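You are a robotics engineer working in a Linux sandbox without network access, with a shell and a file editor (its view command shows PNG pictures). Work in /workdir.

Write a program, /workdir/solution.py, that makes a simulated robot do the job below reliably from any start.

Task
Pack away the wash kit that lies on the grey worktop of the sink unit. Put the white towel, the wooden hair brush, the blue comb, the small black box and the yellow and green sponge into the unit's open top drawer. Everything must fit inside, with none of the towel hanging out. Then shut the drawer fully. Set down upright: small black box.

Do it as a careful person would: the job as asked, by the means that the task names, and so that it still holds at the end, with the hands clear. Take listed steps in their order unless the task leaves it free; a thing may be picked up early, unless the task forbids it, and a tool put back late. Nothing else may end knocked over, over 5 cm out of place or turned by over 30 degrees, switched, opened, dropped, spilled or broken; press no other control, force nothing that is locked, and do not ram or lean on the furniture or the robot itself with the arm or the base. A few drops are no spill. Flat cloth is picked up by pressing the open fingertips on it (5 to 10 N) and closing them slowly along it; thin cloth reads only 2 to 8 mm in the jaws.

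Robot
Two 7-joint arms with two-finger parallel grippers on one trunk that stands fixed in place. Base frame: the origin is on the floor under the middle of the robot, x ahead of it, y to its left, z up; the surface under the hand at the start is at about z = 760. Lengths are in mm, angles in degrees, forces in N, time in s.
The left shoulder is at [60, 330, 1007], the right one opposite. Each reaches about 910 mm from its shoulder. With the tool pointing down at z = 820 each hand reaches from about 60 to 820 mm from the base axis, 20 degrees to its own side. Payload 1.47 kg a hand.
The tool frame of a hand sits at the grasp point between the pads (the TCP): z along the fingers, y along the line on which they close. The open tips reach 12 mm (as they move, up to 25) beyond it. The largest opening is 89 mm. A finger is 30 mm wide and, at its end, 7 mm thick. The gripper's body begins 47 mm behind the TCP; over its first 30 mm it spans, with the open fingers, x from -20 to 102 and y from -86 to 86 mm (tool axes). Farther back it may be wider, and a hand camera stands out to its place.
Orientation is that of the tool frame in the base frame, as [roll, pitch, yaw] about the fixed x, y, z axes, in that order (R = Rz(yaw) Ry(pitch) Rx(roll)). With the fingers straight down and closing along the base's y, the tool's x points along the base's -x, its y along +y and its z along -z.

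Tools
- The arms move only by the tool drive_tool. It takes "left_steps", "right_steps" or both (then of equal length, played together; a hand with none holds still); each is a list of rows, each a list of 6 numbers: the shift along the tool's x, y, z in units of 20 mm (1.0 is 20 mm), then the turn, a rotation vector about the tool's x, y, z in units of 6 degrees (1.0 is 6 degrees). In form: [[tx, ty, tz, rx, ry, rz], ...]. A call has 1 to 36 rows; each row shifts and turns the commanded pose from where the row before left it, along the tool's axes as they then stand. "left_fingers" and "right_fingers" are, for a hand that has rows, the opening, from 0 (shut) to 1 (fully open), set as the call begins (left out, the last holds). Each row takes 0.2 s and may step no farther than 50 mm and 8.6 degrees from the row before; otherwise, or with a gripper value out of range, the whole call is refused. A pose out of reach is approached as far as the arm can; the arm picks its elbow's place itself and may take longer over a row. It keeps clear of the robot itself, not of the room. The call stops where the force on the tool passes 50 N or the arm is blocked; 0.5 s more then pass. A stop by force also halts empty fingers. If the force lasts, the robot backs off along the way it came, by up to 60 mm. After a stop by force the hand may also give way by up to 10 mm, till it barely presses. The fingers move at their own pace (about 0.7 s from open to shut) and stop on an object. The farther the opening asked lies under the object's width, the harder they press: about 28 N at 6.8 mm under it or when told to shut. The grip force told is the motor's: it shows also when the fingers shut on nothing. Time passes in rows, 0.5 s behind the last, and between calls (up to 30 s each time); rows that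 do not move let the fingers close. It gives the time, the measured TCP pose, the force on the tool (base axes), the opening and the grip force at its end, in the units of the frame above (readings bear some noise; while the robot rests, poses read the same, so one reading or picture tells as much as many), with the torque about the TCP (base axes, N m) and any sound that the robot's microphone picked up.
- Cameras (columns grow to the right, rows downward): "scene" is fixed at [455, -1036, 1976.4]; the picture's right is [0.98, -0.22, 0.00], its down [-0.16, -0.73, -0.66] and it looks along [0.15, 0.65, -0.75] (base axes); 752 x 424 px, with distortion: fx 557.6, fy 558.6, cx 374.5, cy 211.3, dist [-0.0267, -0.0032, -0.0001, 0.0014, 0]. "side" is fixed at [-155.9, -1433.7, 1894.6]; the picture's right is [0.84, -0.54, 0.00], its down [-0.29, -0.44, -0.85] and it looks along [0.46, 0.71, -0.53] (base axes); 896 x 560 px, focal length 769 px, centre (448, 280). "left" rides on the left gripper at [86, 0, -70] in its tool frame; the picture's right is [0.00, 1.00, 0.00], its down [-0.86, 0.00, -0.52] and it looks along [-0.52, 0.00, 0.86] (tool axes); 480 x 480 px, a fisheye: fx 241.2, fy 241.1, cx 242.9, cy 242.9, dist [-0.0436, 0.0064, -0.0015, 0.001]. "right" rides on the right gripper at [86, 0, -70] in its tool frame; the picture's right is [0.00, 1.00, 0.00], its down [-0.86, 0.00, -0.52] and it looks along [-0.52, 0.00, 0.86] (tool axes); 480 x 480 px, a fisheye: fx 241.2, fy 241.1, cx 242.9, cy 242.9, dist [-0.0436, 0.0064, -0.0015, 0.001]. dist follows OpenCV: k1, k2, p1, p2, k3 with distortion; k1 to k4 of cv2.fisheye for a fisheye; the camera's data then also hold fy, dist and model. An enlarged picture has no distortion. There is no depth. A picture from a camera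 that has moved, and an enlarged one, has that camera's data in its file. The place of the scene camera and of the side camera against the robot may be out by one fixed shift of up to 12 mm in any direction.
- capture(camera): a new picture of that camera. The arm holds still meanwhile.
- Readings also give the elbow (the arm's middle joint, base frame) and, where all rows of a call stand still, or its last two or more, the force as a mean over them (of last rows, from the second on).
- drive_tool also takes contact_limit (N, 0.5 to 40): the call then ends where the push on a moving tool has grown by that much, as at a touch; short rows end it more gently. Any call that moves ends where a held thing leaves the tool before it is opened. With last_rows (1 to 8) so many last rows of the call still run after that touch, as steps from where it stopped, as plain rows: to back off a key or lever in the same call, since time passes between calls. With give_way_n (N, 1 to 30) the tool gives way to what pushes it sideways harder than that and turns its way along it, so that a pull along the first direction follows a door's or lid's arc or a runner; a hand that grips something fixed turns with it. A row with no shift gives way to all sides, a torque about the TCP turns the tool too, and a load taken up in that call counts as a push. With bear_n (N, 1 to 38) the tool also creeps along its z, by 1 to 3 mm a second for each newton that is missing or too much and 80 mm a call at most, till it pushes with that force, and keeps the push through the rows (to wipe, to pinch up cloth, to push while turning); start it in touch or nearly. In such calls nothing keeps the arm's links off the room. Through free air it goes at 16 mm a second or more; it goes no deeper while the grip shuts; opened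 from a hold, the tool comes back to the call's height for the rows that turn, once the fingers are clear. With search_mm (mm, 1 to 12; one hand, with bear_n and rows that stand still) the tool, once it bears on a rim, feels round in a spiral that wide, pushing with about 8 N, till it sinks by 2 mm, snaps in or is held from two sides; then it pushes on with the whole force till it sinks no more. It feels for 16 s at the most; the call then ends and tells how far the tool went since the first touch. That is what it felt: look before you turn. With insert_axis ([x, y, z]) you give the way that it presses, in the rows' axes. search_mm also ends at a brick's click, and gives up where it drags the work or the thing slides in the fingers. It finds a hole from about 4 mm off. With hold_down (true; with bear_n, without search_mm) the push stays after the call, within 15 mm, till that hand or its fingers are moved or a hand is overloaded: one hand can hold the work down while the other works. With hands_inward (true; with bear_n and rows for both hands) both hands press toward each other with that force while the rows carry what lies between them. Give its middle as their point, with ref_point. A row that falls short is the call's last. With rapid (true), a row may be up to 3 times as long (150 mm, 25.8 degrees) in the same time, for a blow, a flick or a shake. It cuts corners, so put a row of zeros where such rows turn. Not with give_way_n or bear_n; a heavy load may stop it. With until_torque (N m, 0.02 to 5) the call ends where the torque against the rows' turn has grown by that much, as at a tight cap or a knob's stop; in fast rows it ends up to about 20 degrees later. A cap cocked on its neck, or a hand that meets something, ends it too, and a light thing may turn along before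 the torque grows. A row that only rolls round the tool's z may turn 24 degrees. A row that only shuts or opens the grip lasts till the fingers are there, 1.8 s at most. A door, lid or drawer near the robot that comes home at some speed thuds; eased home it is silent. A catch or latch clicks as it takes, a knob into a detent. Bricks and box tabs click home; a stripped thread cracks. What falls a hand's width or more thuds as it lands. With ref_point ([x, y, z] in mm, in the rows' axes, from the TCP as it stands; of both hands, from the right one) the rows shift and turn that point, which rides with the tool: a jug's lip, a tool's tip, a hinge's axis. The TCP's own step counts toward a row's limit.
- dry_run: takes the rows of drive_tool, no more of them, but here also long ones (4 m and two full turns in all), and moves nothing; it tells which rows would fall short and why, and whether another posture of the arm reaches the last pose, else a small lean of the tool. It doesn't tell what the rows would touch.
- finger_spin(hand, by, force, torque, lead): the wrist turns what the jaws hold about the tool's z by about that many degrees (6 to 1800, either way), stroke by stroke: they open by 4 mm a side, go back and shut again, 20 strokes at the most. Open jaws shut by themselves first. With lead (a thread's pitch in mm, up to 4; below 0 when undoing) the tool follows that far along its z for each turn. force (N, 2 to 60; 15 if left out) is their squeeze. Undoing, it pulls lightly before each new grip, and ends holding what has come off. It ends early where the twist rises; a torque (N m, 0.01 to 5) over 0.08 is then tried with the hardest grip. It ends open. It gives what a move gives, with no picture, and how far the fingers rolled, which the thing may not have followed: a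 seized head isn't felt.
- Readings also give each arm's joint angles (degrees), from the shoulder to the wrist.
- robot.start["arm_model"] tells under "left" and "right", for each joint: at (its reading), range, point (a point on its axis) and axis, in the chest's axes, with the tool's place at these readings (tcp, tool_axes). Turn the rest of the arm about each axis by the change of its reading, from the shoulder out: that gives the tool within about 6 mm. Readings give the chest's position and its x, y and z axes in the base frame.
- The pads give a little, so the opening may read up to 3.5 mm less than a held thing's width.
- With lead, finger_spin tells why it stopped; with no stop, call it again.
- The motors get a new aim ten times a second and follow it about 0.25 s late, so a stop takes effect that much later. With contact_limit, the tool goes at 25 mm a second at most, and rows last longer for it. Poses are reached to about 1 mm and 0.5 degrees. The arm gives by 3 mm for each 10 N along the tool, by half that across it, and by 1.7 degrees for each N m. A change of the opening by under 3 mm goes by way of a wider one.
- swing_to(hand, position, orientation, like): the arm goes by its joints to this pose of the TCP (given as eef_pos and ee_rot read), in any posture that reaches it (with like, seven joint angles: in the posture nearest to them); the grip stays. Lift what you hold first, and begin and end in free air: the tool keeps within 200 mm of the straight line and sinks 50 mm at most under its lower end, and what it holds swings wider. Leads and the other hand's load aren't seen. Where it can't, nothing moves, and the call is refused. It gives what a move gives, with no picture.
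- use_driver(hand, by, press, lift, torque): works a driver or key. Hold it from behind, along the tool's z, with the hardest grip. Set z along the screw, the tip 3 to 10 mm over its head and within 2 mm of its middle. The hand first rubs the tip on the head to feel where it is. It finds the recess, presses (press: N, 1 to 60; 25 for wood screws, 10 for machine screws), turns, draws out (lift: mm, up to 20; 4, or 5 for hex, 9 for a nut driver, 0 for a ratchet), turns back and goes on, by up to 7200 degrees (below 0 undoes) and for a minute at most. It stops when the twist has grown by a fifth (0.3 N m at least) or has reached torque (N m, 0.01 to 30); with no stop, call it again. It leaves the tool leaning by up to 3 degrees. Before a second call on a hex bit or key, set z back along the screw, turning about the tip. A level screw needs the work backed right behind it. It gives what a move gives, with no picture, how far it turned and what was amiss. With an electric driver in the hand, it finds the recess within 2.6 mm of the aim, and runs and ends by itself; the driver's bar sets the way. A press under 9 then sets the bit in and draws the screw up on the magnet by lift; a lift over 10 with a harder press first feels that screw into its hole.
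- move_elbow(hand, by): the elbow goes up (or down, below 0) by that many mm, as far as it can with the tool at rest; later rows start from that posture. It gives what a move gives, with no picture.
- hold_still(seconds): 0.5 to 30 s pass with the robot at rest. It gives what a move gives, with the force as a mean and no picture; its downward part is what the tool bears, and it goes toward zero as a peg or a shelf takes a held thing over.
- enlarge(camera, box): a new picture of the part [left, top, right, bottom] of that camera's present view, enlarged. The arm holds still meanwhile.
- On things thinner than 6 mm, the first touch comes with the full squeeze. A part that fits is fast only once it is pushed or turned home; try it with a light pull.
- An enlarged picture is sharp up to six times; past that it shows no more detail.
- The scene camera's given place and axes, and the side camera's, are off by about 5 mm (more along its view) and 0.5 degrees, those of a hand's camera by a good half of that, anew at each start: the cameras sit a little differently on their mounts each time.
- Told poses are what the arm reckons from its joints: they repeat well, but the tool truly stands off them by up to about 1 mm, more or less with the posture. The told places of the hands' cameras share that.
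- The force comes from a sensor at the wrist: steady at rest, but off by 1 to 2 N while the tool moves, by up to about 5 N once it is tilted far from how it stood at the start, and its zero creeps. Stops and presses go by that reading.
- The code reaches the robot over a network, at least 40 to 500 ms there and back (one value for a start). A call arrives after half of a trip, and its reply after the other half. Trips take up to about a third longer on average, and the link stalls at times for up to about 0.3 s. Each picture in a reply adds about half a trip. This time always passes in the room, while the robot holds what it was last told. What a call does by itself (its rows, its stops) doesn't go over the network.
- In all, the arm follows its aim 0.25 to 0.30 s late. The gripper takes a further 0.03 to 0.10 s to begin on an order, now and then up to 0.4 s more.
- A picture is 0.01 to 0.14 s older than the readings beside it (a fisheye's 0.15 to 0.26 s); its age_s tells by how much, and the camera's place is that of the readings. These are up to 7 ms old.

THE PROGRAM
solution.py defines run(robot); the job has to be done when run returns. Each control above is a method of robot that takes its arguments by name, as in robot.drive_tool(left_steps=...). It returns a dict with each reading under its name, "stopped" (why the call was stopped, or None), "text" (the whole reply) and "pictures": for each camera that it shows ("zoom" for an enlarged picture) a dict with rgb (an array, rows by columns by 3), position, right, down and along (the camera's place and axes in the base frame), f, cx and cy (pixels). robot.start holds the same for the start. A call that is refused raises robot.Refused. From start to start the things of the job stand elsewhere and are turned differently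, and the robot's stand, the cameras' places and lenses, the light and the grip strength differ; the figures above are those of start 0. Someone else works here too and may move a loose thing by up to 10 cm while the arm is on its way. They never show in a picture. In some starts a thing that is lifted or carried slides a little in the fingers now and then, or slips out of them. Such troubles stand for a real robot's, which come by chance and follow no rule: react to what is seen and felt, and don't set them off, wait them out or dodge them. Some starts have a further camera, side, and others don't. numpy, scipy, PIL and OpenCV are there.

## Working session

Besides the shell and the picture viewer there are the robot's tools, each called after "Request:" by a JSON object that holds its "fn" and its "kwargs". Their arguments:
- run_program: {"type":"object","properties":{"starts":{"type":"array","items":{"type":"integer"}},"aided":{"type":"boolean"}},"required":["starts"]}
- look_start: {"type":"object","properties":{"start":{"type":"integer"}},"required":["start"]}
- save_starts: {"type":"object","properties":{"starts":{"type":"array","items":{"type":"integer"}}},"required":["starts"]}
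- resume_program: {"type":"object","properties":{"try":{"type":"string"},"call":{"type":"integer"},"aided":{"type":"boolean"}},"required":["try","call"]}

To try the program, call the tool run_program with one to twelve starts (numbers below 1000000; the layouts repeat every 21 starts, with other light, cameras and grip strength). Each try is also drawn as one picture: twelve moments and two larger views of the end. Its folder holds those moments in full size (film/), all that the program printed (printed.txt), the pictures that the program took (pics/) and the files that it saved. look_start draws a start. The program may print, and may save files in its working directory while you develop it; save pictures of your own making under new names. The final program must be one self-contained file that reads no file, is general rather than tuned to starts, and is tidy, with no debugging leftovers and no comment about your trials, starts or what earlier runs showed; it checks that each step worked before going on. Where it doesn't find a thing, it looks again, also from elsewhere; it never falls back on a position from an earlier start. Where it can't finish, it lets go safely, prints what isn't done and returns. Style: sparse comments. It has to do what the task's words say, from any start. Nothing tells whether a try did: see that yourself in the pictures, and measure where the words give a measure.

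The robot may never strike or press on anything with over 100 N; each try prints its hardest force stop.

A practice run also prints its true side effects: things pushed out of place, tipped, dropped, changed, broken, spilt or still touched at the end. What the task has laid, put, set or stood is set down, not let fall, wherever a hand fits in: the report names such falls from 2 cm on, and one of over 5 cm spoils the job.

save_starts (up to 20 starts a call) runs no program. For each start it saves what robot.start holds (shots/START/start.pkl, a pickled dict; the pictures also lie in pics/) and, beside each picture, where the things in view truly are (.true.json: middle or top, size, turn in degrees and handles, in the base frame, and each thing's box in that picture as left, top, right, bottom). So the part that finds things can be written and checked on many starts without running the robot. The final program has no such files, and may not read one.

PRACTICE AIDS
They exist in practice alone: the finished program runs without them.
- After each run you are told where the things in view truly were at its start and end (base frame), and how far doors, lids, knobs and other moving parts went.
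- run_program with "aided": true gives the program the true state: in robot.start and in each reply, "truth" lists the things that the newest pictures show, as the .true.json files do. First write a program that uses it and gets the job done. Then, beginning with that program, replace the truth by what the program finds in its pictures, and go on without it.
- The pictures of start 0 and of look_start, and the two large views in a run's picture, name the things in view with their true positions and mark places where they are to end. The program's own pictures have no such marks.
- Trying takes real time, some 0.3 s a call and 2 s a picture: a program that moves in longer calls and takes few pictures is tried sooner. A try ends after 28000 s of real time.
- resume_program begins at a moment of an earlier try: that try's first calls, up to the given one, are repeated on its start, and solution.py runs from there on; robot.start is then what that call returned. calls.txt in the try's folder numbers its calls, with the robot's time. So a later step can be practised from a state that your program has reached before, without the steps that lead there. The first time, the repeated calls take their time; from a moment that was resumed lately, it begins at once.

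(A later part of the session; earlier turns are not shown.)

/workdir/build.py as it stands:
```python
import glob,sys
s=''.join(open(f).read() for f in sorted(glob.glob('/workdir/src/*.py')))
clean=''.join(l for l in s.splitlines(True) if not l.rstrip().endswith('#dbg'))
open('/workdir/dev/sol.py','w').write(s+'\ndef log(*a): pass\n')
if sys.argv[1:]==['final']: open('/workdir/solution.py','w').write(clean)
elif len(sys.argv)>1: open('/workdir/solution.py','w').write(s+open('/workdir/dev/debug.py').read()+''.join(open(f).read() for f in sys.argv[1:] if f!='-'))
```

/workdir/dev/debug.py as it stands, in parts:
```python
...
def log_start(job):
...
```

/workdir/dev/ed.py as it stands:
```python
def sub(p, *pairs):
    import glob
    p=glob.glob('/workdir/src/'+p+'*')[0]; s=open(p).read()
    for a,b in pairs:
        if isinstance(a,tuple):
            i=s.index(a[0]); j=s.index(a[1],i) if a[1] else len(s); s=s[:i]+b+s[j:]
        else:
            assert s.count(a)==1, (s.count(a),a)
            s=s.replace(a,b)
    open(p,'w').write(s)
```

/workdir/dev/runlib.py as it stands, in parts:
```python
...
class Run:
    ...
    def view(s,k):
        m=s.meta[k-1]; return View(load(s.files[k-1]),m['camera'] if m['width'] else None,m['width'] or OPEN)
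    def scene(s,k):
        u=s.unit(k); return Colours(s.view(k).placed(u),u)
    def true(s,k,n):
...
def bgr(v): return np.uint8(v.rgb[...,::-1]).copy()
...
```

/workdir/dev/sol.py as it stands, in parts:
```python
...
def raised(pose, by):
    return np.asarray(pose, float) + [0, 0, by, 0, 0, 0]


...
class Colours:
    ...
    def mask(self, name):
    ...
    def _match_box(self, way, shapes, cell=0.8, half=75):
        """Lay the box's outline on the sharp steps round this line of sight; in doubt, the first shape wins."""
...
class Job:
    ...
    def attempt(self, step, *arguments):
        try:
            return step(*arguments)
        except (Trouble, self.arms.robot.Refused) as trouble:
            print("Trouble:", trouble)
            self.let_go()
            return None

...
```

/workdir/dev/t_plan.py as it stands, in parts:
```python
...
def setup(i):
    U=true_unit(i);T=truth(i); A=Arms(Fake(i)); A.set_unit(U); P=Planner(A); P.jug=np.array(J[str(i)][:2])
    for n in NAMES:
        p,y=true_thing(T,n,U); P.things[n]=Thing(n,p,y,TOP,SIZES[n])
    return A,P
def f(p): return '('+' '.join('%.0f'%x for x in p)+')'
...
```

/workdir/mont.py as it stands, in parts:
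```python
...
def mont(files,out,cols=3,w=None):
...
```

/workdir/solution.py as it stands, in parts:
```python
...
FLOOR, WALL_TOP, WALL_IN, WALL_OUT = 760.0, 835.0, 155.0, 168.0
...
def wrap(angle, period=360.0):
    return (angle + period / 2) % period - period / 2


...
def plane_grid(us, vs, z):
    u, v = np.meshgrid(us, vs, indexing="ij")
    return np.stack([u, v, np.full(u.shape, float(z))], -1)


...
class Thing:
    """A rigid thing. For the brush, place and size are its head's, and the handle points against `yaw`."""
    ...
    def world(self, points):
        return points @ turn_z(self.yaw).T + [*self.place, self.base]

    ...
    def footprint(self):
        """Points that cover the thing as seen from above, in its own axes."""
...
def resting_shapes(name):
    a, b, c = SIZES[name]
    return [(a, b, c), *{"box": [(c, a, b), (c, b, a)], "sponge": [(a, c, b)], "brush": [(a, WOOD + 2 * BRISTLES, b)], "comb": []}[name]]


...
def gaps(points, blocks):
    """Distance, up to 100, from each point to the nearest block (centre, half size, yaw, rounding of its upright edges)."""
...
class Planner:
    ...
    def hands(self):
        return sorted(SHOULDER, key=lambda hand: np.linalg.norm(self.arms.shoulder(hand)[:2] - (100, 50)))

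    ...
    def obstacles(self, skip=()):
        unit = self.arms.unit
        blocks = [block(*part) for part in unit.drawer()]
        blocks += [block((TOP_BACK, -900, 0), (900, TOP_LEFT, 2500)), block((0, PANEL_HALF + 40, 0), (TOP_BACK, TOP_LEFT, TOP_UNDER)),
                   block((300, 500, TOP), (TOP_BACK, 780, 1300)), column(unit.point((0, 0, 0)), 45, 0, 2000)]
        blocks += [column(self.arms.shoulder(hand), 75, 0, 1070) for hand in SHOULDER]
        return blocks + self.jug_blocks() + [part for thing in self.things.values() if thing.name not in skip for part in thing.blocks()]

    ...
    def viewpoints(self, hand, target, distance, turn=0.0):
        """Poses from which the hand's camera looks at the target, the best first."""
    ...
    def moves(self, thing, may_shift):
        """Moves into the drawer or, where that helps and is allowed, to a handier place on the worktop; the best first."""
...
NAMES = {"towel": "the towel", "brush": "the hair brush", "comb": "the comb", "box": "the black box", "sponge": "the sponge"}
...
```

View /workdir/pics/m.png

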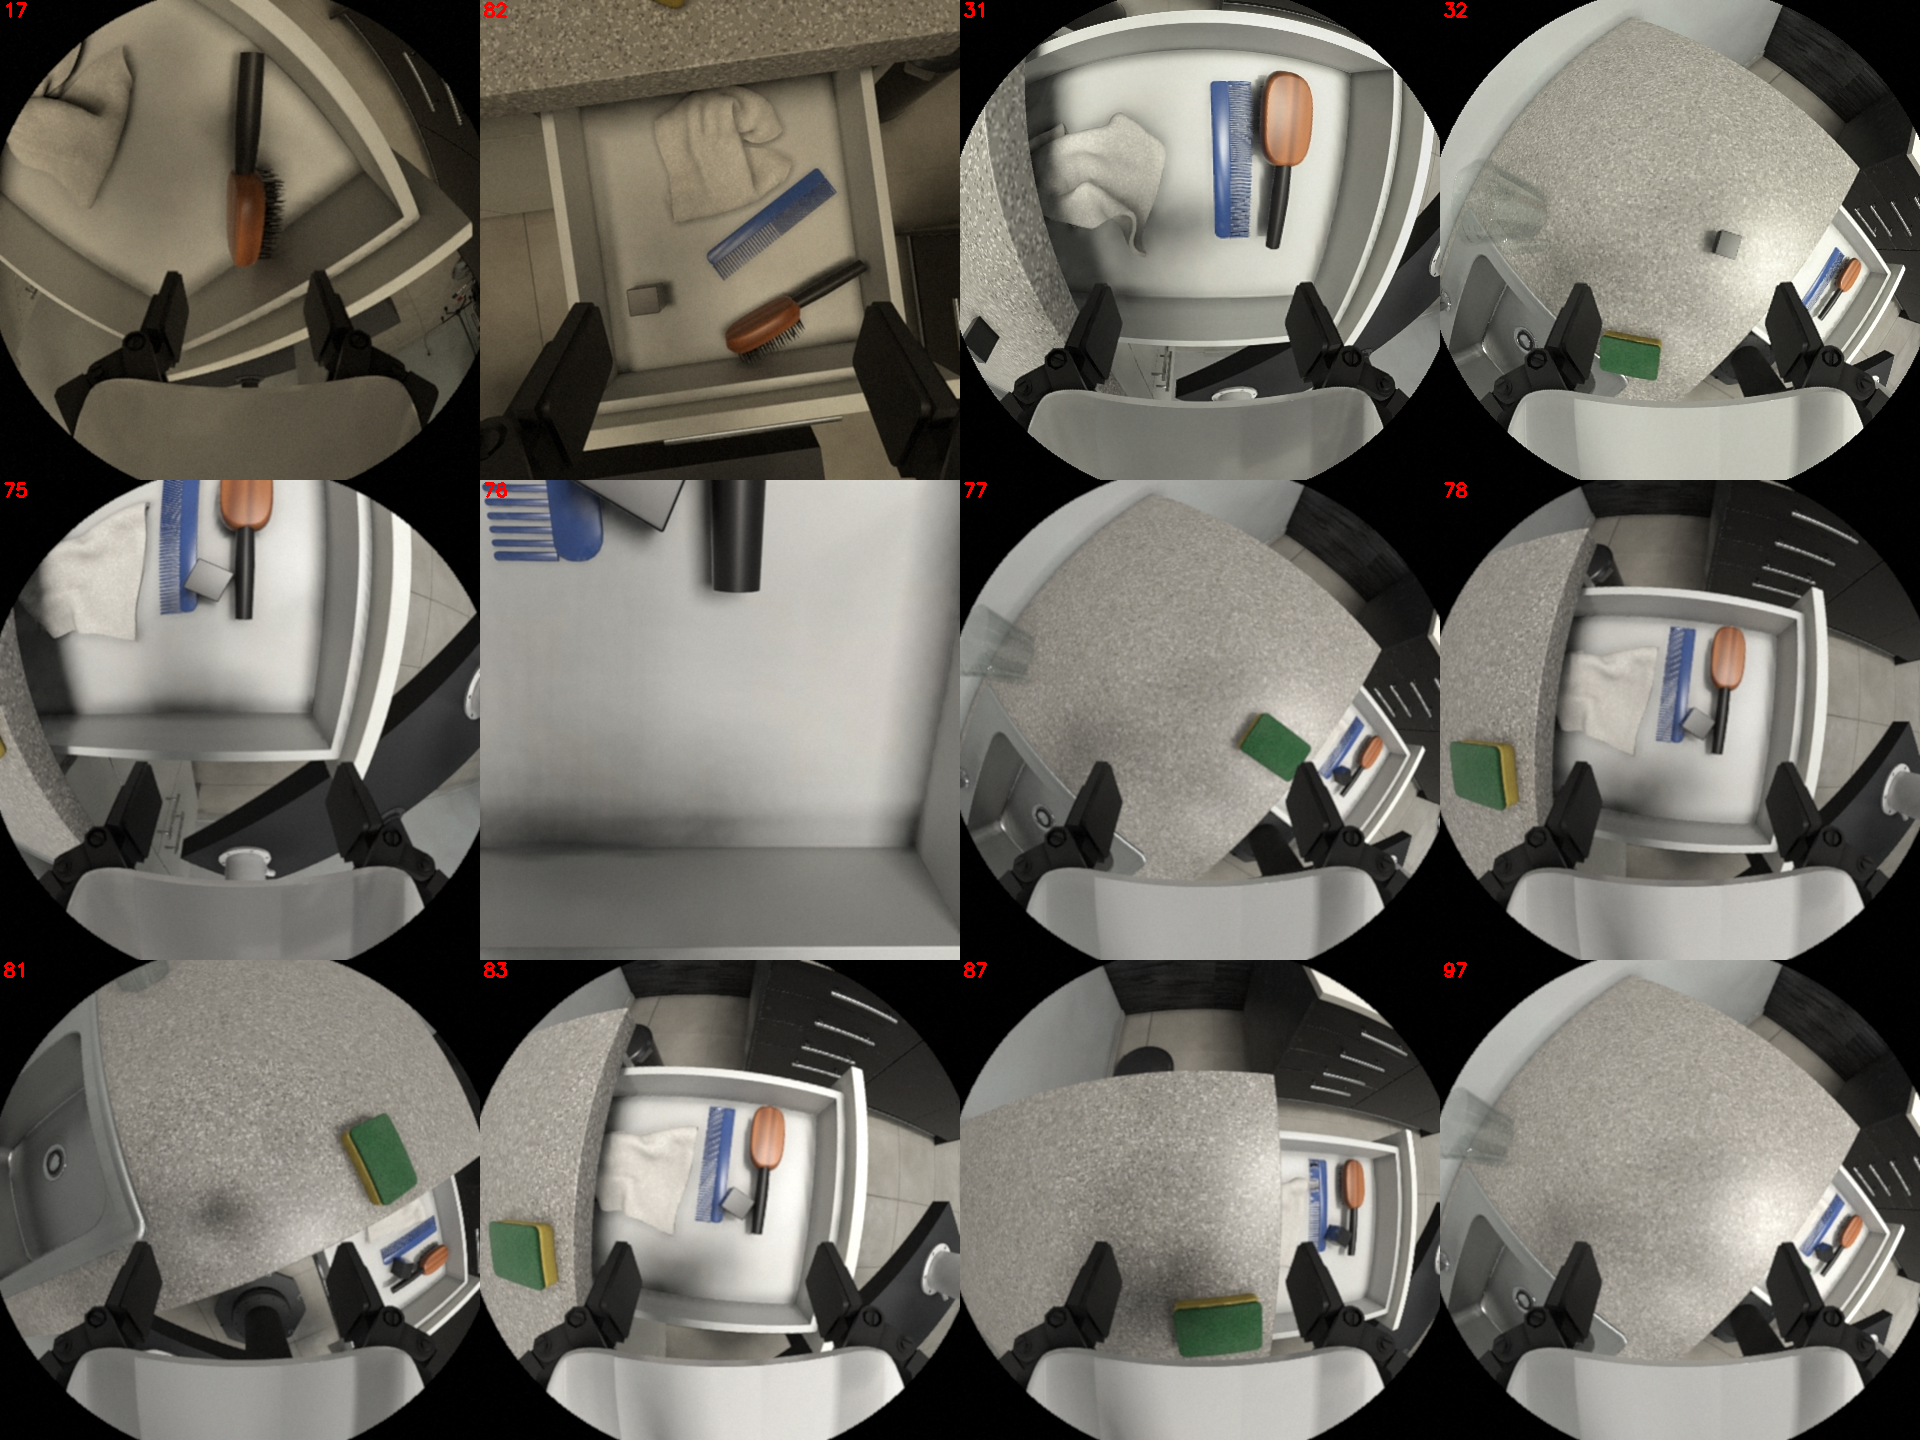

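```bash
cd /workdir/dev; python3 - <<'E'
from ed import sub
sub('60',('above = raised(goal, 30 if len','above = raised(goal, 38 if len'))
E
cat > x_nore.py <<'E'


class _Never(set):
    def add(self, x): pass


def run(robot):
    job = Job(robot)
    log_start(job)
    job.fallen = _Never()
    job.attempt(job.work)
    print(job.packed, job.shut)
E
cd ..; python3 build.py dev/x_nore.py
```

```text
(no output)
```

Request:
{"fn": "run_program", "kwargs": {"starts": [119,73,123,150], "aided": true}}

```text
start 119: the program ran to its end; ended at 307 s after 173 calls; force stops 0; side effects: none; picture: runs/028_start119/film.png
truly, at the start (base frame, mm): white neck towel middle [898.0, 196.0, 913.0], its own corners [[708.0, 151.0, 920.0], [826.0, 22.0, 913.0], [1072.0, 246.0, 920.0], [954.0, 374.0, 913.0]], 100% lying open; top wash unit drawer inside top [581.0, 43.0, 760.0], turned -45.0 degrees; wooden hair brush middle [709.0, 303.0, 928.0], turned 135.0 degrees; comb middle [576.0, 236.0, 912.0], turned 30.0 degrees; sponge middle [450.0, 301.0, 926.0]; small black box middle [510.0, 445.0, 930.0], turned -100.0 degrees; top wash unit drawer middle [535.0, -2.0, 780.0], slid to 350.0 (shut 0.0, open 475.0)
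truly, at the end (base frame, mm): white neck towel middle [878.0, 335.0, 779.0], its own corners [[756.0, 329.0, 762.0], [865.0, 259.0, 762.0], [927.0, 356.0, 762.0], [835.0, 302.0, 762.0]], 30% lying open; wooden hair brush middle [755.0, 146.0, 778.0], turned 132.0 degrees; comb middle [812.0, 200.0, 761.0], turned -45.0 degrees; sponge middle [710.0, 303.0, 776.0]; small black box middle [650.0, 253.0, 779.0], turned 135.0 degrees; top wash unit drawer middle [783.0, 245.0, 780.0], slid to -0.0 (shut 0.0, open 475.0); second wash unit drawer middle [783.0, 245.0, 636.0], slid to 0.0 (shut 0.0, open 475.0)
truly, parts that move: top wash unit drawer slides from 0 (shut) to 475 (open) mm: 350 at the start, -0 to 350 on the way, -0 at the end; second wash unit drawer slides from 0 (shut) to 475 (open) mm: 0 at the start, 0 to 0 on the way, 0 at the end; third wash unit drawer slides from 0 (shut) to 475 (open) mm: 0 at the start, 0 to 0 on the way, 0 at the end; tap spout turns from 0 (shut) to 60 (open) degrees: 0 at the start, 0 to 0 on the way, 0 at the end; tap lever turns from 0 (shut) to 40 (open) degrees: -0 at the start, -0 to -0 on the way, -0 at the end; right wash unit sink cupboard door turns from 0 (shut) to 94 (open) degrees: 0 at the start, 0 to 0 on the way, 0 at the end
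{'brush', 'sponge', 'towel', 'box', 'comb'} True

start 73: the program ran to its end; ended at 329 s after 204 calls; force stops 0; side effects: none; picture: runs/028_start73/film.png
truly, at the start (base frame, mm): white neck towel middle [898.0, 196.0, 913.0], its own corners [[708.0, 151.0, 920.0], [826.0, 22.0, 913.0], [1072.0, 246.0, 920.0], [954.0, 374.0, 913.0]], 100% lying open; top wash unit drawer inside top [581.0, 43.0, 760.0], turned -45.0 degrees; wooden hair brush middle [634.0, 192.0, 928.0], turned 71.0 degrees; comb middle [520.0, 307.0, 912.0], turned 134.0 degrees; sponge middle [691.0, 394.0, 926.0]; small black box middle [576.0, 514.0, 930.0], turned 34.0 degrees; top wash unit drawer middle [535.0, -2.0, 780.0], slid to 350.0 (shut 0.0, open 475.0)
truly, at the end (base frame, mm): white neck towel middle [890.0, 322.0, 779.0], its own corners [[770.0, 335.0, 767.0], [856.0, 252.0, 770.0], [937.0, 354.0, 762.0], [864.0, 286.0, 763.0]], 33% lying open; wooden hair brush middle [758.0, 145.0, 778.0], turned -46.0 degrees; comb middle [811.0, 200.0, 761.0], turned 135.0 degrees; sponge middle [706.0, 306.0, 776.0]; small black box middle [651.0, 252.0, 779.0], turned -45.0 degrees; top wash unit drawer middle [783.0, 245.0, 780.0], slid to 0.0 (shut 0.0, open 475.0); second wash unit drawer middle [783.0, 245.0, 636.0], slid to 0.0 (shut 0.0, open 475.0)
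truly, parts that move: top wash unit drawer slides from 0 (shut) to 475 (open) mm: 350 at the start, -0 to 350 on the way, 0 at the end; second wash unit drawer slides from 0 (shut) to 475 (open) mm: 0 at the start, 0 to 0 on the way, 0 at the end; third wash unit drawer slides from 0 (shut) to 475 (open) mm: 0 at the start, 0 to 0 on the way, 0 at the end; tap lever turns from 0 (shut) to 40 (open) degrees: -0 at the start, -0 to -0 on the way, -0 at the end; tap spout turns from 0 (shut) to 60 (open) degrees: 0 at the start, 0 to 0 on the way, 0 at the end; right wash unit sink cupboard door turns from 0 (shut) to 94 (open) degrees: 0 at the start, 0 to 0 on the way, 0 at the end
{'brush', 'towel', 'sponge', 'box', 'comb'} True

start 123: the program ran to its end; ended at 303 s after 179 calls; force stops 0; side effects: none; picture: runs/028_start123/film.png
truly, at the start (base frame, mm): white neck towel middle [898.0, 196.0, 913.0], its own corners [[708.0, 151.0, 920.0], [826.0, 22.0, 913.0], [1072.0, 246.0, 920.0], [954.0, 374.0, 913.0]], 100% lying open; top wash unit drawer inside top [581.0, 43.0, 760.0], turned -45.0 degrees; wooden hair brush middle [655.0, 219.0, 928.0], turned -103.0 degrees; comb middle [738.0, 420.0, 912.0], turned 39.0 degrees; sponge middle [484.0, 302.0, 926.0]; small black box middle [560.0, 341.0, 930.0], turned -13.0 degrees; top wash unit drawer middle [535.0, -2.0, 780.0], slid to 350.0 (shut 0.0, open 475.0)
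truly, at the end (base frame, mm): white neck towel middle [900.0, 326.0, 775.0], its own corners [[779.0, 292.0, 769.0], [914.0, 197.0, 762.0], [924.0, 370.0, 762.0], [844.0, 304.0, 762.0]], 41% lying open; wooden hair brush middle [733.0, 136.0, 778.0], turned 156.0 degrees; comb middle [814.0, 201.0, 761.0], turned -43.0 degrees; sponge middle [704.0, 304.0, 776.0]; small black box middle [647.0, 252.0, 779.0], turned -45.0 degrees; top wash unit drawer middle [782.0, 245.0, 780.0], slid to -0.0 (shut 0.0, open 475.0); second wash unit drawer middle [782.0, 245.0, 636.0], slid to 0.0 (shut 0.0, open 475.0)
truly, parts that move: top wash unit drawer slides from 0 (shut) to 475 (open) mm: 350 at the start, -0 to 350 on the way, -0 at the end; second wash unit drawer slides from 0 (shut) to 475 (open) mm: 0 at the start, 0 to 0 on the way, 0 at the end; third wash unit drawer slides from 0 (shut) to 475 (open) mm: 0 at the start, 0 to 0 on the way, 0 at the end; right wash unit sink cupboard door turns from 0 (shut) to 94 (open) degrees: 0 at the start, 0 to 0 on the way, 0 at the end
{'box', 'towel', 'comb', 'sponge', 'brush'} True

start 150: the program ran to its end; ended at 294 s after 171 calls; force stops 0; side effects: none; picture: runs/028_start150/film.png
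truly, at the start (base frame, mm): white neck towel middle [596.0, 924.0, 913.0], its own corners [[494.0, 757.0, 920.0], [669.0, 749.0, 913.0], [684.0, 1082.0, 920.0], [510.0, 1089.0, 913.0]], 100% lying open; top wash unit drawer inside top [480.0, 591.0, 760.0], turned 0.0 degrees; wooden hair brush middle [420.0, 842.0, 928.0], turned 77.0 degrees; comb middle [295.0, 888.0, 912.0], turned 93.0 degrees; sponge middle [189.0, 807.0, 926.0]; small black box middle [209.0, 682.0, 930.0], turned 58.0 degrees; top wash unit drawer middle [480.0, 527.0, 780.0], slid to 350.0 (shut 0.0, open 475.0)
truly, at the end (base frame, mm): white neck towel middle [481.0, 1000.0, 780.0], its own corners [[477.0, 930.0, 762.0], [524.0, 953.0, 766.0], [513.0, 1040.0, 763.0], [397.0, 974.0, 762.0]], 28% lying open; wooden hair brush middle [533.0, 784.0, 778.0], turned 1.0 degrees; comb middle [531.0, 863.0, 761.0], turned -1.0 degrees; sponge middle [385.0, 865.0, 776.0]; small black box middle [382.0, 777.0, 779.0], turned 0.0 degrees; top wash unit drawer middle [480.0, 877.0, 780.0], slid to 0.0 (shut 0.0, open 475.0); second wash unit drawer middle [480.0, 877.0, 636.0], slid to 0.0 (shut 0.0, open 475.0)
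truly, parts that move: top wash unit drawer slides from 0 (shut) to 475 (open) mm: 350 at the start, -0 to 350 on the way, 0 at the end; second wash unit drawer slides from 0 (shut) to 475 (open) mm: 0 at the start, 0 to 0 on the way, 0 at the end; third wash unit drawer slides from 0 (shut) to 475 (open) mm: 0 at the start, 0 to 0 on the way, 0 at the end
{'sponge', 'comb', 'box', 'brush', 'towel'} True
```

```bash
cd /workdir/dev; for s in 119 73 123 150; do echo == $s; ./L 28.$s 170 | grep -A7 "left the" ; done
```

```text
== 119
== 73
== 123
144.0 carried (-192 -13 828 -90 -0.4 -0.1) 0.0 22 (-0.4 0.1 0.5) stopped in row 28 (left hand): the held thing left the tool; the commanded pose is now the measured one
147.4 seen#13 brush(-226 -9.2 113) e2.6 d(2 -8 2)
152.1 seen#14 comb(344 154 -6.5) e1.7 d(2 0 -1) | box(160 227 125) e4.5 d(-0 3 3)
154.2 elbow (9.9 41 -30 52 17 86 25) (2.8 39 -16 52 7.5 85 29)
155.3 move comb (322 157 936 -6.5 5.0 0.0) 66 12 (5.9 40 936 0.0 5.0 0.0) 4
164.1 lower -1.8 (-0.6 -0.1 1.4) 66 stopped in row 8 (left hand): the force on the tool changed by as much
166.9 grip comb (-0.9 -0.3 -0.1 -0.1 0.0 -0.1) 40 28 (-0.6 0.0 0.3)
171.8 carried (5.7 40 947 -0.0 4.9 0.1) 40 28 (-0.6 -0.1 0.2) None
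--
197.9 carried (-114 0.4 822 -90 -0.3 0.0) 0.0 22 (-0.3 0.1 0.4) stopped in row 21 (left hand): the held thing left the tool; the commanded pose is now the measured one
201.1 seen#20 brush(-223 -8.0 115) e2.9 d(5 -7 4) | comb(-110 -53 93) e3.0 d(-1 1 1)
204.6 seen#21 brush(-211 4.4 119) e4.3 d(17 5 8) | box(160 223 33) e1.1 d(-1 -1 1) | sponge(79 249 92) e2.0 d(-0 -1 -1)
204.6 seen#22 box(159 223 32) e0.5 d(-2 -1 -0) | sponge(80 249 91) e2.8 d(1 -2 -2)
208.8 move box (159 223 941 -58 0.0 0.0) 60 12 (-191 100 791 -90 0.0 0.0) 5
217.2 grip box (-0.2 0.5 -0.1 0.0 0.1 0.0) 34 28 (-0.4 0.1 0.5)
223.8 carried (-191 100 828 -90 -0.1 -0.2) 34 28 (-0.4 0.1 -0.1) None
223.8 held box (-0.3 -0.0 1.8) tilt 0
== 150
```

```bash
cd /workdir; awk '$2>117 && $2<127' runs/027_start3/calls.txt; awk '$2>281 && $2<288' runs/027_start3/calls.txt; cp solution.py /tmp/keep.py; printf 'def run(robot):\n    robot.capture(camera="scene")\n' > solution.py
```

```text
67 117.7 s drive_tool
68 119.3 s drive_tool
69 123.4 s drive_tool
70 123.5 s capture
71 124.0 s dry_run
72 124.0 s dry_run
73 126.1 s drive_tool
74 126.2 s capture
176 281.9 s drive_tool
177 283.5 s drive_tool
178 286.1 s drive_tool
179 286.3 s capture
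180 287.4 s enlarge
```

Request:
{"fn": "resume_program", "kwargs": {"try": "027_start3", "call": 70, "aided": true}}

```text
start 3: the program ran to its end; ended at 124 s after 1 calls; force stops 0; side effects: wood brush was dropped, not set down; wooden hair brush was let fall 13 cm into its place; picture: runs/029_start3/film.png
truly, at the start (base frame, mm): white neck towel middle [597.0, 924.0, 913.0], its own corners [[494.0, 757.0, 920.0], [669.0, 749.0, 913.0], [684.0, 1081.0, 920.0], [511.0, 1089.0, 913.0]], 100% lying open; top wash unit drawer inside top [480.0, 591.0, 760.0], turned 0.0 degrees; wooden hair brush middle [421.0, 841.0, 928.0], turned 77.0 degrees; comb middle [295.0, 888.0, 912.0], turned 93.0 degrees; sponge middle [189.0, 807.0, 926.0]; small black box middle [209.0, 682.0, 930.0], turned 58.0 degrees; top wash unit drawer middle [480.0, 527.0, 780.0], slid to 350.0 (shut 0.0, open 475.0)
truly, at the end (base frame, mm): white neck towel middle [479.0, 648.0, 779.0], its own corners [[520.0, 539.0, 772.0], [495.0, 592.0, 767.0], [488.0, 692.0, 762.0], [447.0, 578.0, 764.0]], 32% lying open; top wash unit drawer inside top [480.0, 591.0, 760.0], turned 0.0 degrees; wooden hair brush middle [433.0, 458.0, 778.0], turned -44.0 degrees; comb middle [295.0, 888.0, 912.0], turned 93.0 degrees; sponge middle [189.0, 807.0, 926.0]; small black box middle [209.0, 682.0, 930.0], turned 58.0 degrees; top wash unit drawer middle [480.0, 527.0, 780.0], slid to 349.9 (shut 0.0, open 475.0)
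truly, parts that move: top wash unit drawer slides from 0 (shut) to 475 (open) mm: 350 at the start, 349.9 to 350 on the way, 349.9 at the end; second wash unit drawer slides from 0 (shut) to 475 (open) mm: 0 at the start, 0 to 0 on the way, 0 at the end; third wash unit drawer slides from 0 (shut) to 475 (open) mm: 0 at the start, 0 to 0 on the way, 0 at the end
```

Request:
{"fn": "resume_program", "kwargs": {"try": "027_start3", "call": 179, "aided": true}}

```text
start 3: the program ran to its end; ended at 287 s after 1 calls; force stops 0; side effects: papers box tipped; papers box was dropped, not set down; wood brush was dropped, not set down; wide comb was dropped, not set down; wooden hair brush was let fall 11 cm into its place; comb was let fall 14 cm into its place; picture: runs/030_start3/film.png
truly, at the start (base frame, mm): white neck towel middle [597.0, 924.0, 913.0], its own corners [[494.0, 757.0, 920.0], [669.0, 749.0, 913.0], [684.0, 1081.0, 920.0], [511.0, 1089.0, 913.0]], 100% lying open; top wash unit drawer inside top [480.0, 591.0, 760.0], turned 0.0 degrees; wooden hair brush middle [421.0, 841.0, 928.0], turned 77.0 degrees; comb middle [295.0, 888.0, 912.0], turned 93.0 degrees; sponge middle [189.0, 807.0, 926.0]; small black box middle [209.0, 682.0, 930.0], turned 58.0 degrees; top wash unit drawer middle [480.0, 527.0, 780.0], slid to 350.0 (shut 0.0, open 475.0)
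truly, at the end (base frame, mm): white neck towel middle [479.0, 658.0, 778.0], its own corners [[521.0, 553.0, 774.0], [499.0, 608.0, 762.0], [483.0, 699.0, 762.0], [452.0, 580.0, 762.0]], 32% lying open; top wash unit drawer inside top [480.0, 591.0, 760.0], turned 0.0 degrees; wooden hair brush middle [497.0, 598.0, 787.0], turned 0.0 degrees; comb middle [537.0, 514.0, 761.0], turned -1.0 degrees; sponge middle [189.0, 807.0, 926.0]; small black box middle [351.0, 469.0, 774.0], turned 21.0 degrees; top wash unit drawer middle [480.0, 527.0, 780.0], slid to 349.9 (shut 0.0, open 475.0)
truly, parts that move: top wash unit drawer slides from 0 (shut) to 475 (open) mm: 350 at the start, 349.9 to 350 on the way, 349.9 at the end; second wash unit drawer slides from 0 (shut) to 475 (open) mm: 0 at the start, 0 to 0 on the way, 0 at the end
```

```bash
cd /workdir; cp /tmp/keep.py solution.py; python3 build.py; cd dev; cat > t_room.py <<'E'
from t_plan import *
rng=np.random.default_rng(int(sys.argv[1])); N=int(sys.argv[2]); tot={}
for i in map(int,sys.argv[3:]):
    for trial in range(N):
        A,P=setup(i); A.aim[P.hands[0]]=next(P.viewpoints(P.hands[0],(-130,0,780),390))
        P.heap=plane_grid(np.arange(-rng.uniform(50,115),50,3),np.arange(-90,72,3),0).reshape(-1,3)[:,:2]
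        slip=('brush','comb','sponge')[trial%3]; out=[]; bad=False
        for n in NAMES:
            t0=time.time(); m=None
            for k in range(4):
                m=next(P.moves(P.things[n],k<3),None)
                if not m: break
                P.things[n]=m.goal
                if m.goal.in_drawer: break
            if not P.things[n].in_drawer: out.append(n+' NO ROOM'); tot['noroom']=tot.get('noroom',0)+1; bad=True; continue
            if n==slip:
                g=P.things[n]
                for _ in range(500):
                    shapes=resting_shapes(n)
                    t=Thing(n,g.place+rng.normal(0,40,2),g.yaw+rng.normal(0,30),FLOOR,shapes[rng.integers(len(shapes))])
                    pts=t.world(t.footprint())
                    if gaps(pts+[0,0,2],P.obstacles((n,))).min()>-2 and np.abs(pts[:,1]).max()<157 and pts[:,0].min()>-280: break
                P.things[n]=t; m=next(P.moves(t,True),None)
                key=n+(' re-picked' if m else ' left'); tot[key]=tot.get(key,0)+1
                out.append(f'{key} {f(t.place)} {wrap(t.yaw):.0f} {"" if t.stands else "!"} {time.time()-t0:.1f}s'); bad|=not m
                if m: P.things[n]=m.goal
        if bad: print(i,'heap %.0f'%P.heap[:,0].min(),' | '.join(out),flush=True)
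print(tot)
E
(timeout 560 python3 t_room.py 1 30 1 5 > /tmp/a.txt &  timeout 560 python3 t_room.py 2 30 0 3 > /tmp/b.txt; wait); cat /tmp/a.txt /tmp/b.txt
```

```text
1 heap -50 comb left (-42 -56) 69  3.8s
1 heap -68 sponge left (-140 100) -99 ! 2.4s
1 heap -104 sponge left (-97 93) -75 ! 2.6s
1 heap -104 sponge left (-61 94) -60  2.5s
1 heap -69 sponge left (-134 75) -30 ! 2.7s
5 heap -63 comb left (-22 -45) 84  3.7s
5 heap -109 brush left (-238 0) 79  3.1s
5 heap -74 sponge left (-58 105) -85  2.6s
5 heap -90 sponge left (-128 71) -133 ! 3.3s
5 heap -72 sponge left (-33 78) -59  2.4s
5 heap -59 comb left (-69 -5) 94  4.0s
{'brush re-picked': 19, 'comb re-picked': 17, 'sponge re-picked': 13, 'comb left': 3, 'sponge left': 7, 'brush left': 1}
0 heap -75 comb left (-148 -18) 96  3.5s
0 heap -106 sponge left (-63 98) 120 ! 2.7s
0 heap -54 comb left (-14 -39) 76  3.0s
0 heap -69 comb left (-29 -54) 105  3.0s
0 heap -94 sponge left (-144 102) 78 ! 3.0s
0 heap -60 sponge left (-152 106) 100 ! 2.9s
0 heap -113 sponge left (-108 84) 136 ! 2.6s
0 heap -80 sponge left (-75 60) 130 ! 2.5s
3 heap -57 brush left (-228 -76) -81  1.3s
3 heap -97 sponge left (-71 79) 98 ! 1.0s
3 heap -63 comb left (-40 -37) -81  1.9s
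3 heap -84 sponge left (-78 116) 142 ! 1.0s
3 heap -52 sponge left (-60 75) 130 ! 0.9s
3 heap -53 sponge left (-101 85) 102 ! 1.0s
3 heap -56 brush left (-221 -105) -76  1.3s
3 heap -109 sponge left (-57 76) 111 ! 1.0s
{'brush re-picked': 18, 'comb re-picked': 16, 'sponge re-picked': 10, 'comb left': 4, 'sponge left': 10, 'brush left': 2}
```

```bash
cd /workdir/dev; python3 - <<'E'
from ed import sub
sub('60',('''    length, width, _ = thing.size
    if flip:''','''    length, width, tall = thing.size
    if flip:'''),('"sponge": [(shift, width, 5, abs(shift) / 2)','"sponge": [(shift, width, tall - 27, abs(shift) / 2)'))
E
cd ..; python3 build.py; cd dev; ./L 27.3 | awk '$1>379 && $1<430' | cut -c1-150;  python3 runlib.py 27.3 4 52 53 54 55 56 60 63 68
```

```text
379.9 DROP box (-139 91 951 -90 0.0 -73)
385.5 seen#52 brush(-34 -59 278) e4.1 d(-4 4 8) | comb(-113 -57 89) e3.4 d(0 1 -0)
385.5 seen#53 
390.8 seen#54 
394.0 seen#55 brush(-35 -60 271)! e2.7 d(-5 3 1) | comb(-111 -55 90) e3.6 d(3 3 1)
399.1 seen#56 sponge(178 295 145) e3.7 d(1 3 -3)
401.6 elbow (26 -25 -91 104 -16 46 -17) (28 -14 -100 105 0.6 45 -28)
404.1 seen#57 
410.4 swing (109 -36 -135 63 -47 68 48) True (-27 -1.8 -8.3 80 -0.4 102 0.1)
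413.2 seen#58 sponge(176 292 147) e1.4 d(-1 0 -1)
417.2 seen#59 
421.0 seen#60 brush(-36 -60 275)! e2.4 d(-6 3 5) | comb(-113 -56 89) e2.7 d(1 2 -0)
426.2 seen#61 box(-247 75 156) e3.8 d(8 5 0) | sponge(177 293 147) e1.3 d(0 1 -0)
429.7 move sponge (178 292 937 -33 -5.0 -0.0) 86 12 (-113 93 787 -90 -5.0 -0.0) 5
```

View /workdir/pics/m.png

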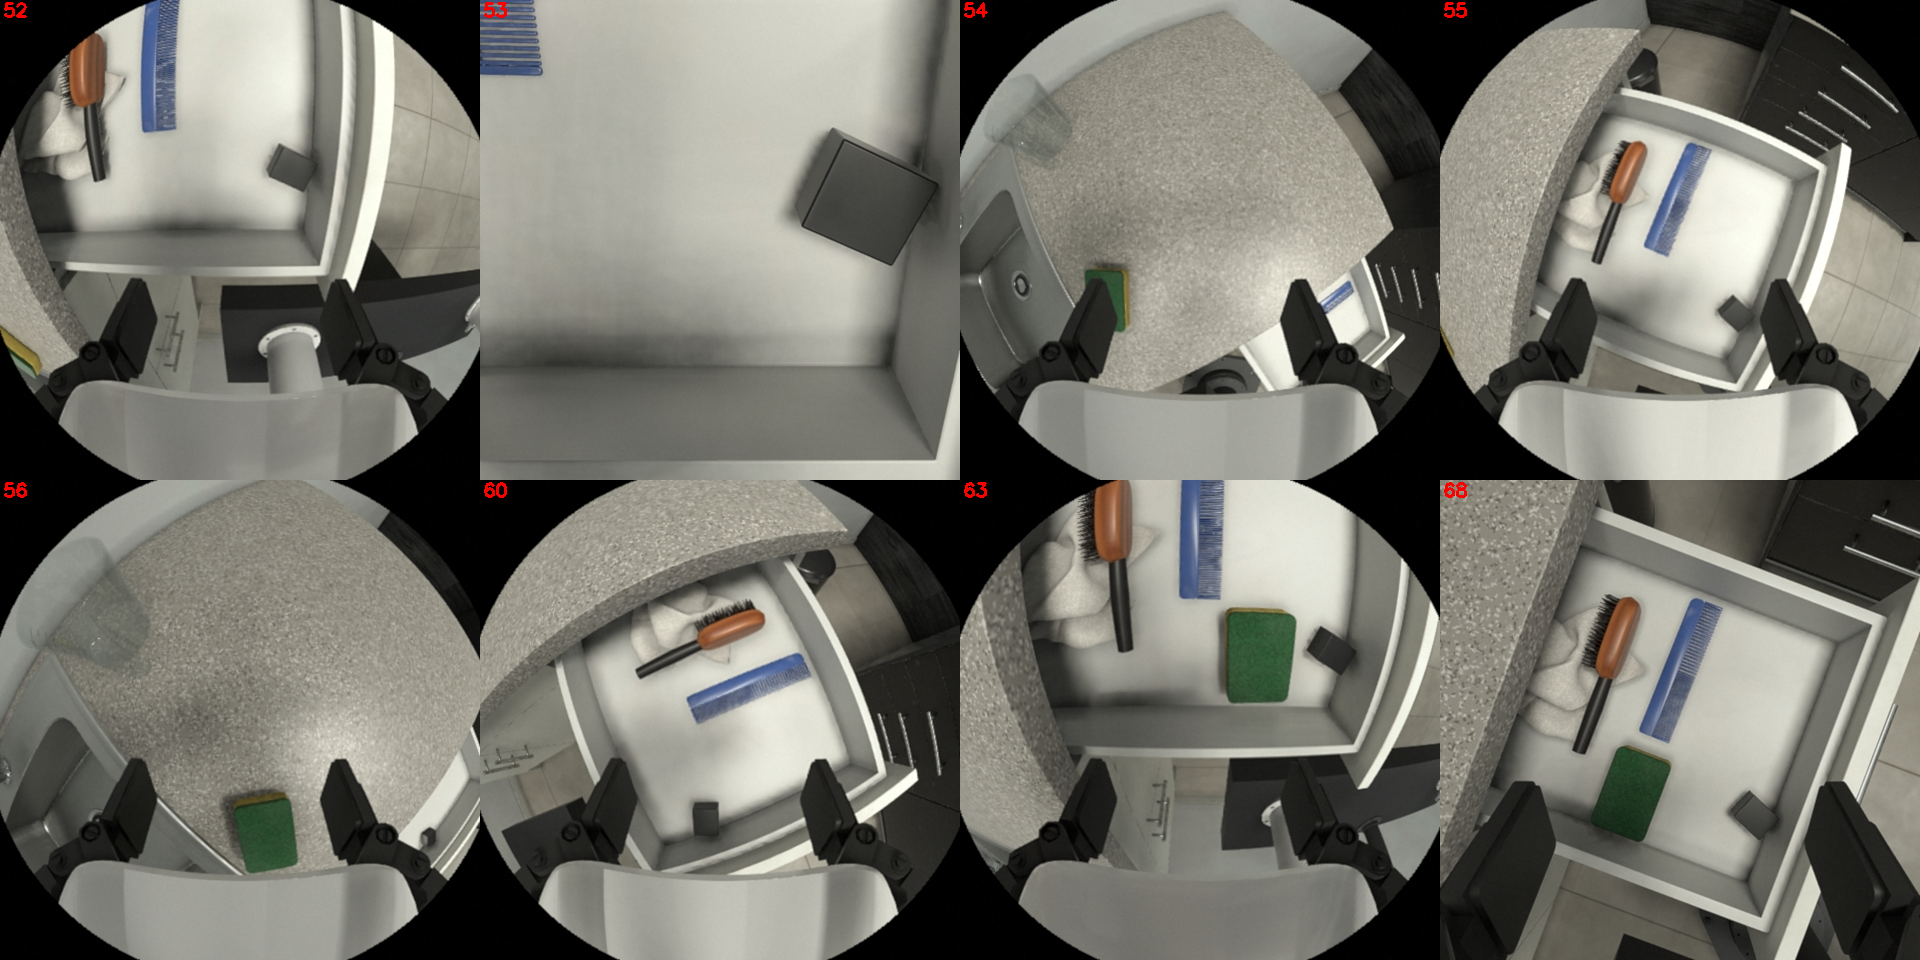

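```bash
cd /workdir/dev; cat > /tmp/p.py <<'E'
from runlib import *
ims=[]
for r,k in (('27.3',52),('27.3',53),('27.3',55),('27.3',60),('27.1',75),('27.1',78),('27.1',87),('27.1',77)):
    R=Run(r); s=R.scene(k); im=bgr(s.view)
    m=s.mask('box'); c=cv2.findContours(m,0,1)[0]; cv2.drawContours(im,c,-1,(0,0,255),1)
    c=cv2.findContours(np.uint8(s.area),0,1)[0]; cv2.drawContours(im,c,-1,(0,255,0),1)
    p=R.true(k,'box')
    if p:
        t=s._match_box(np.r_[p[0],p[2]]-s.view.origin,resting_shapes('box')); print(r,k,p[0].round(),t and (t.place.round(),t.size,round(t.error,1)),s.dbg)
    ims.append(cv2.resize(im,(480,480)))
mont(ims,'/workdir/pics/m.png',4)
E
PYTHONPATH=.:/tmp:$PYTHONPATH python3 /tmp/p.py
```

```text
27.3 52 [-255.   70.] (array([-255.,   72.]), (40.0, 34.0, 30.0), np.float64(3.0)) [3.4, 3.0, 3.7, 0.01]
27.3 53 [-255.   70.] (array([-255.,   72.]), (40.0, 34.0, 30.0), np.float64(2.2)) [3.2, 2.2, 3.9, 0.01]
27.3 55 [-255.   70.] (array([-253.,   71.]), (34.0, 30.0, 40.0), np.float64(2.6)) [2.6, 3.3, 4.0, 0.03]
27.3 60 [-255.   70.] (array([-250.,   70.]), (34.0, 30.0, 40.0), np.float64(2.3)) [2.3, 3.5, 3.6, 0.02]
27.1 75 [-158.    2.] None [5.0, 6.1, 6.6, 0.24]
27.1 78 [-158.    2.] (array([-175.,    6.]), (34.0, 30.0, 40.0), np.float64(5.7)) [5.7, 7.4, 6.8, 0.02]
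27.1 87 [-158.    2.] (array([-167.,    2.]), (34.0, 30.0, 40.0), np.float64(3.7)) [3.7, 5.5, 5.3, 0.08]
27.1 77 [-158.    2.] (array([-167.,    2.]), (34.0, 30.0, 40.0), np.float64(4.6)) [4.6, 6.6, 6.6, 0.05]
```

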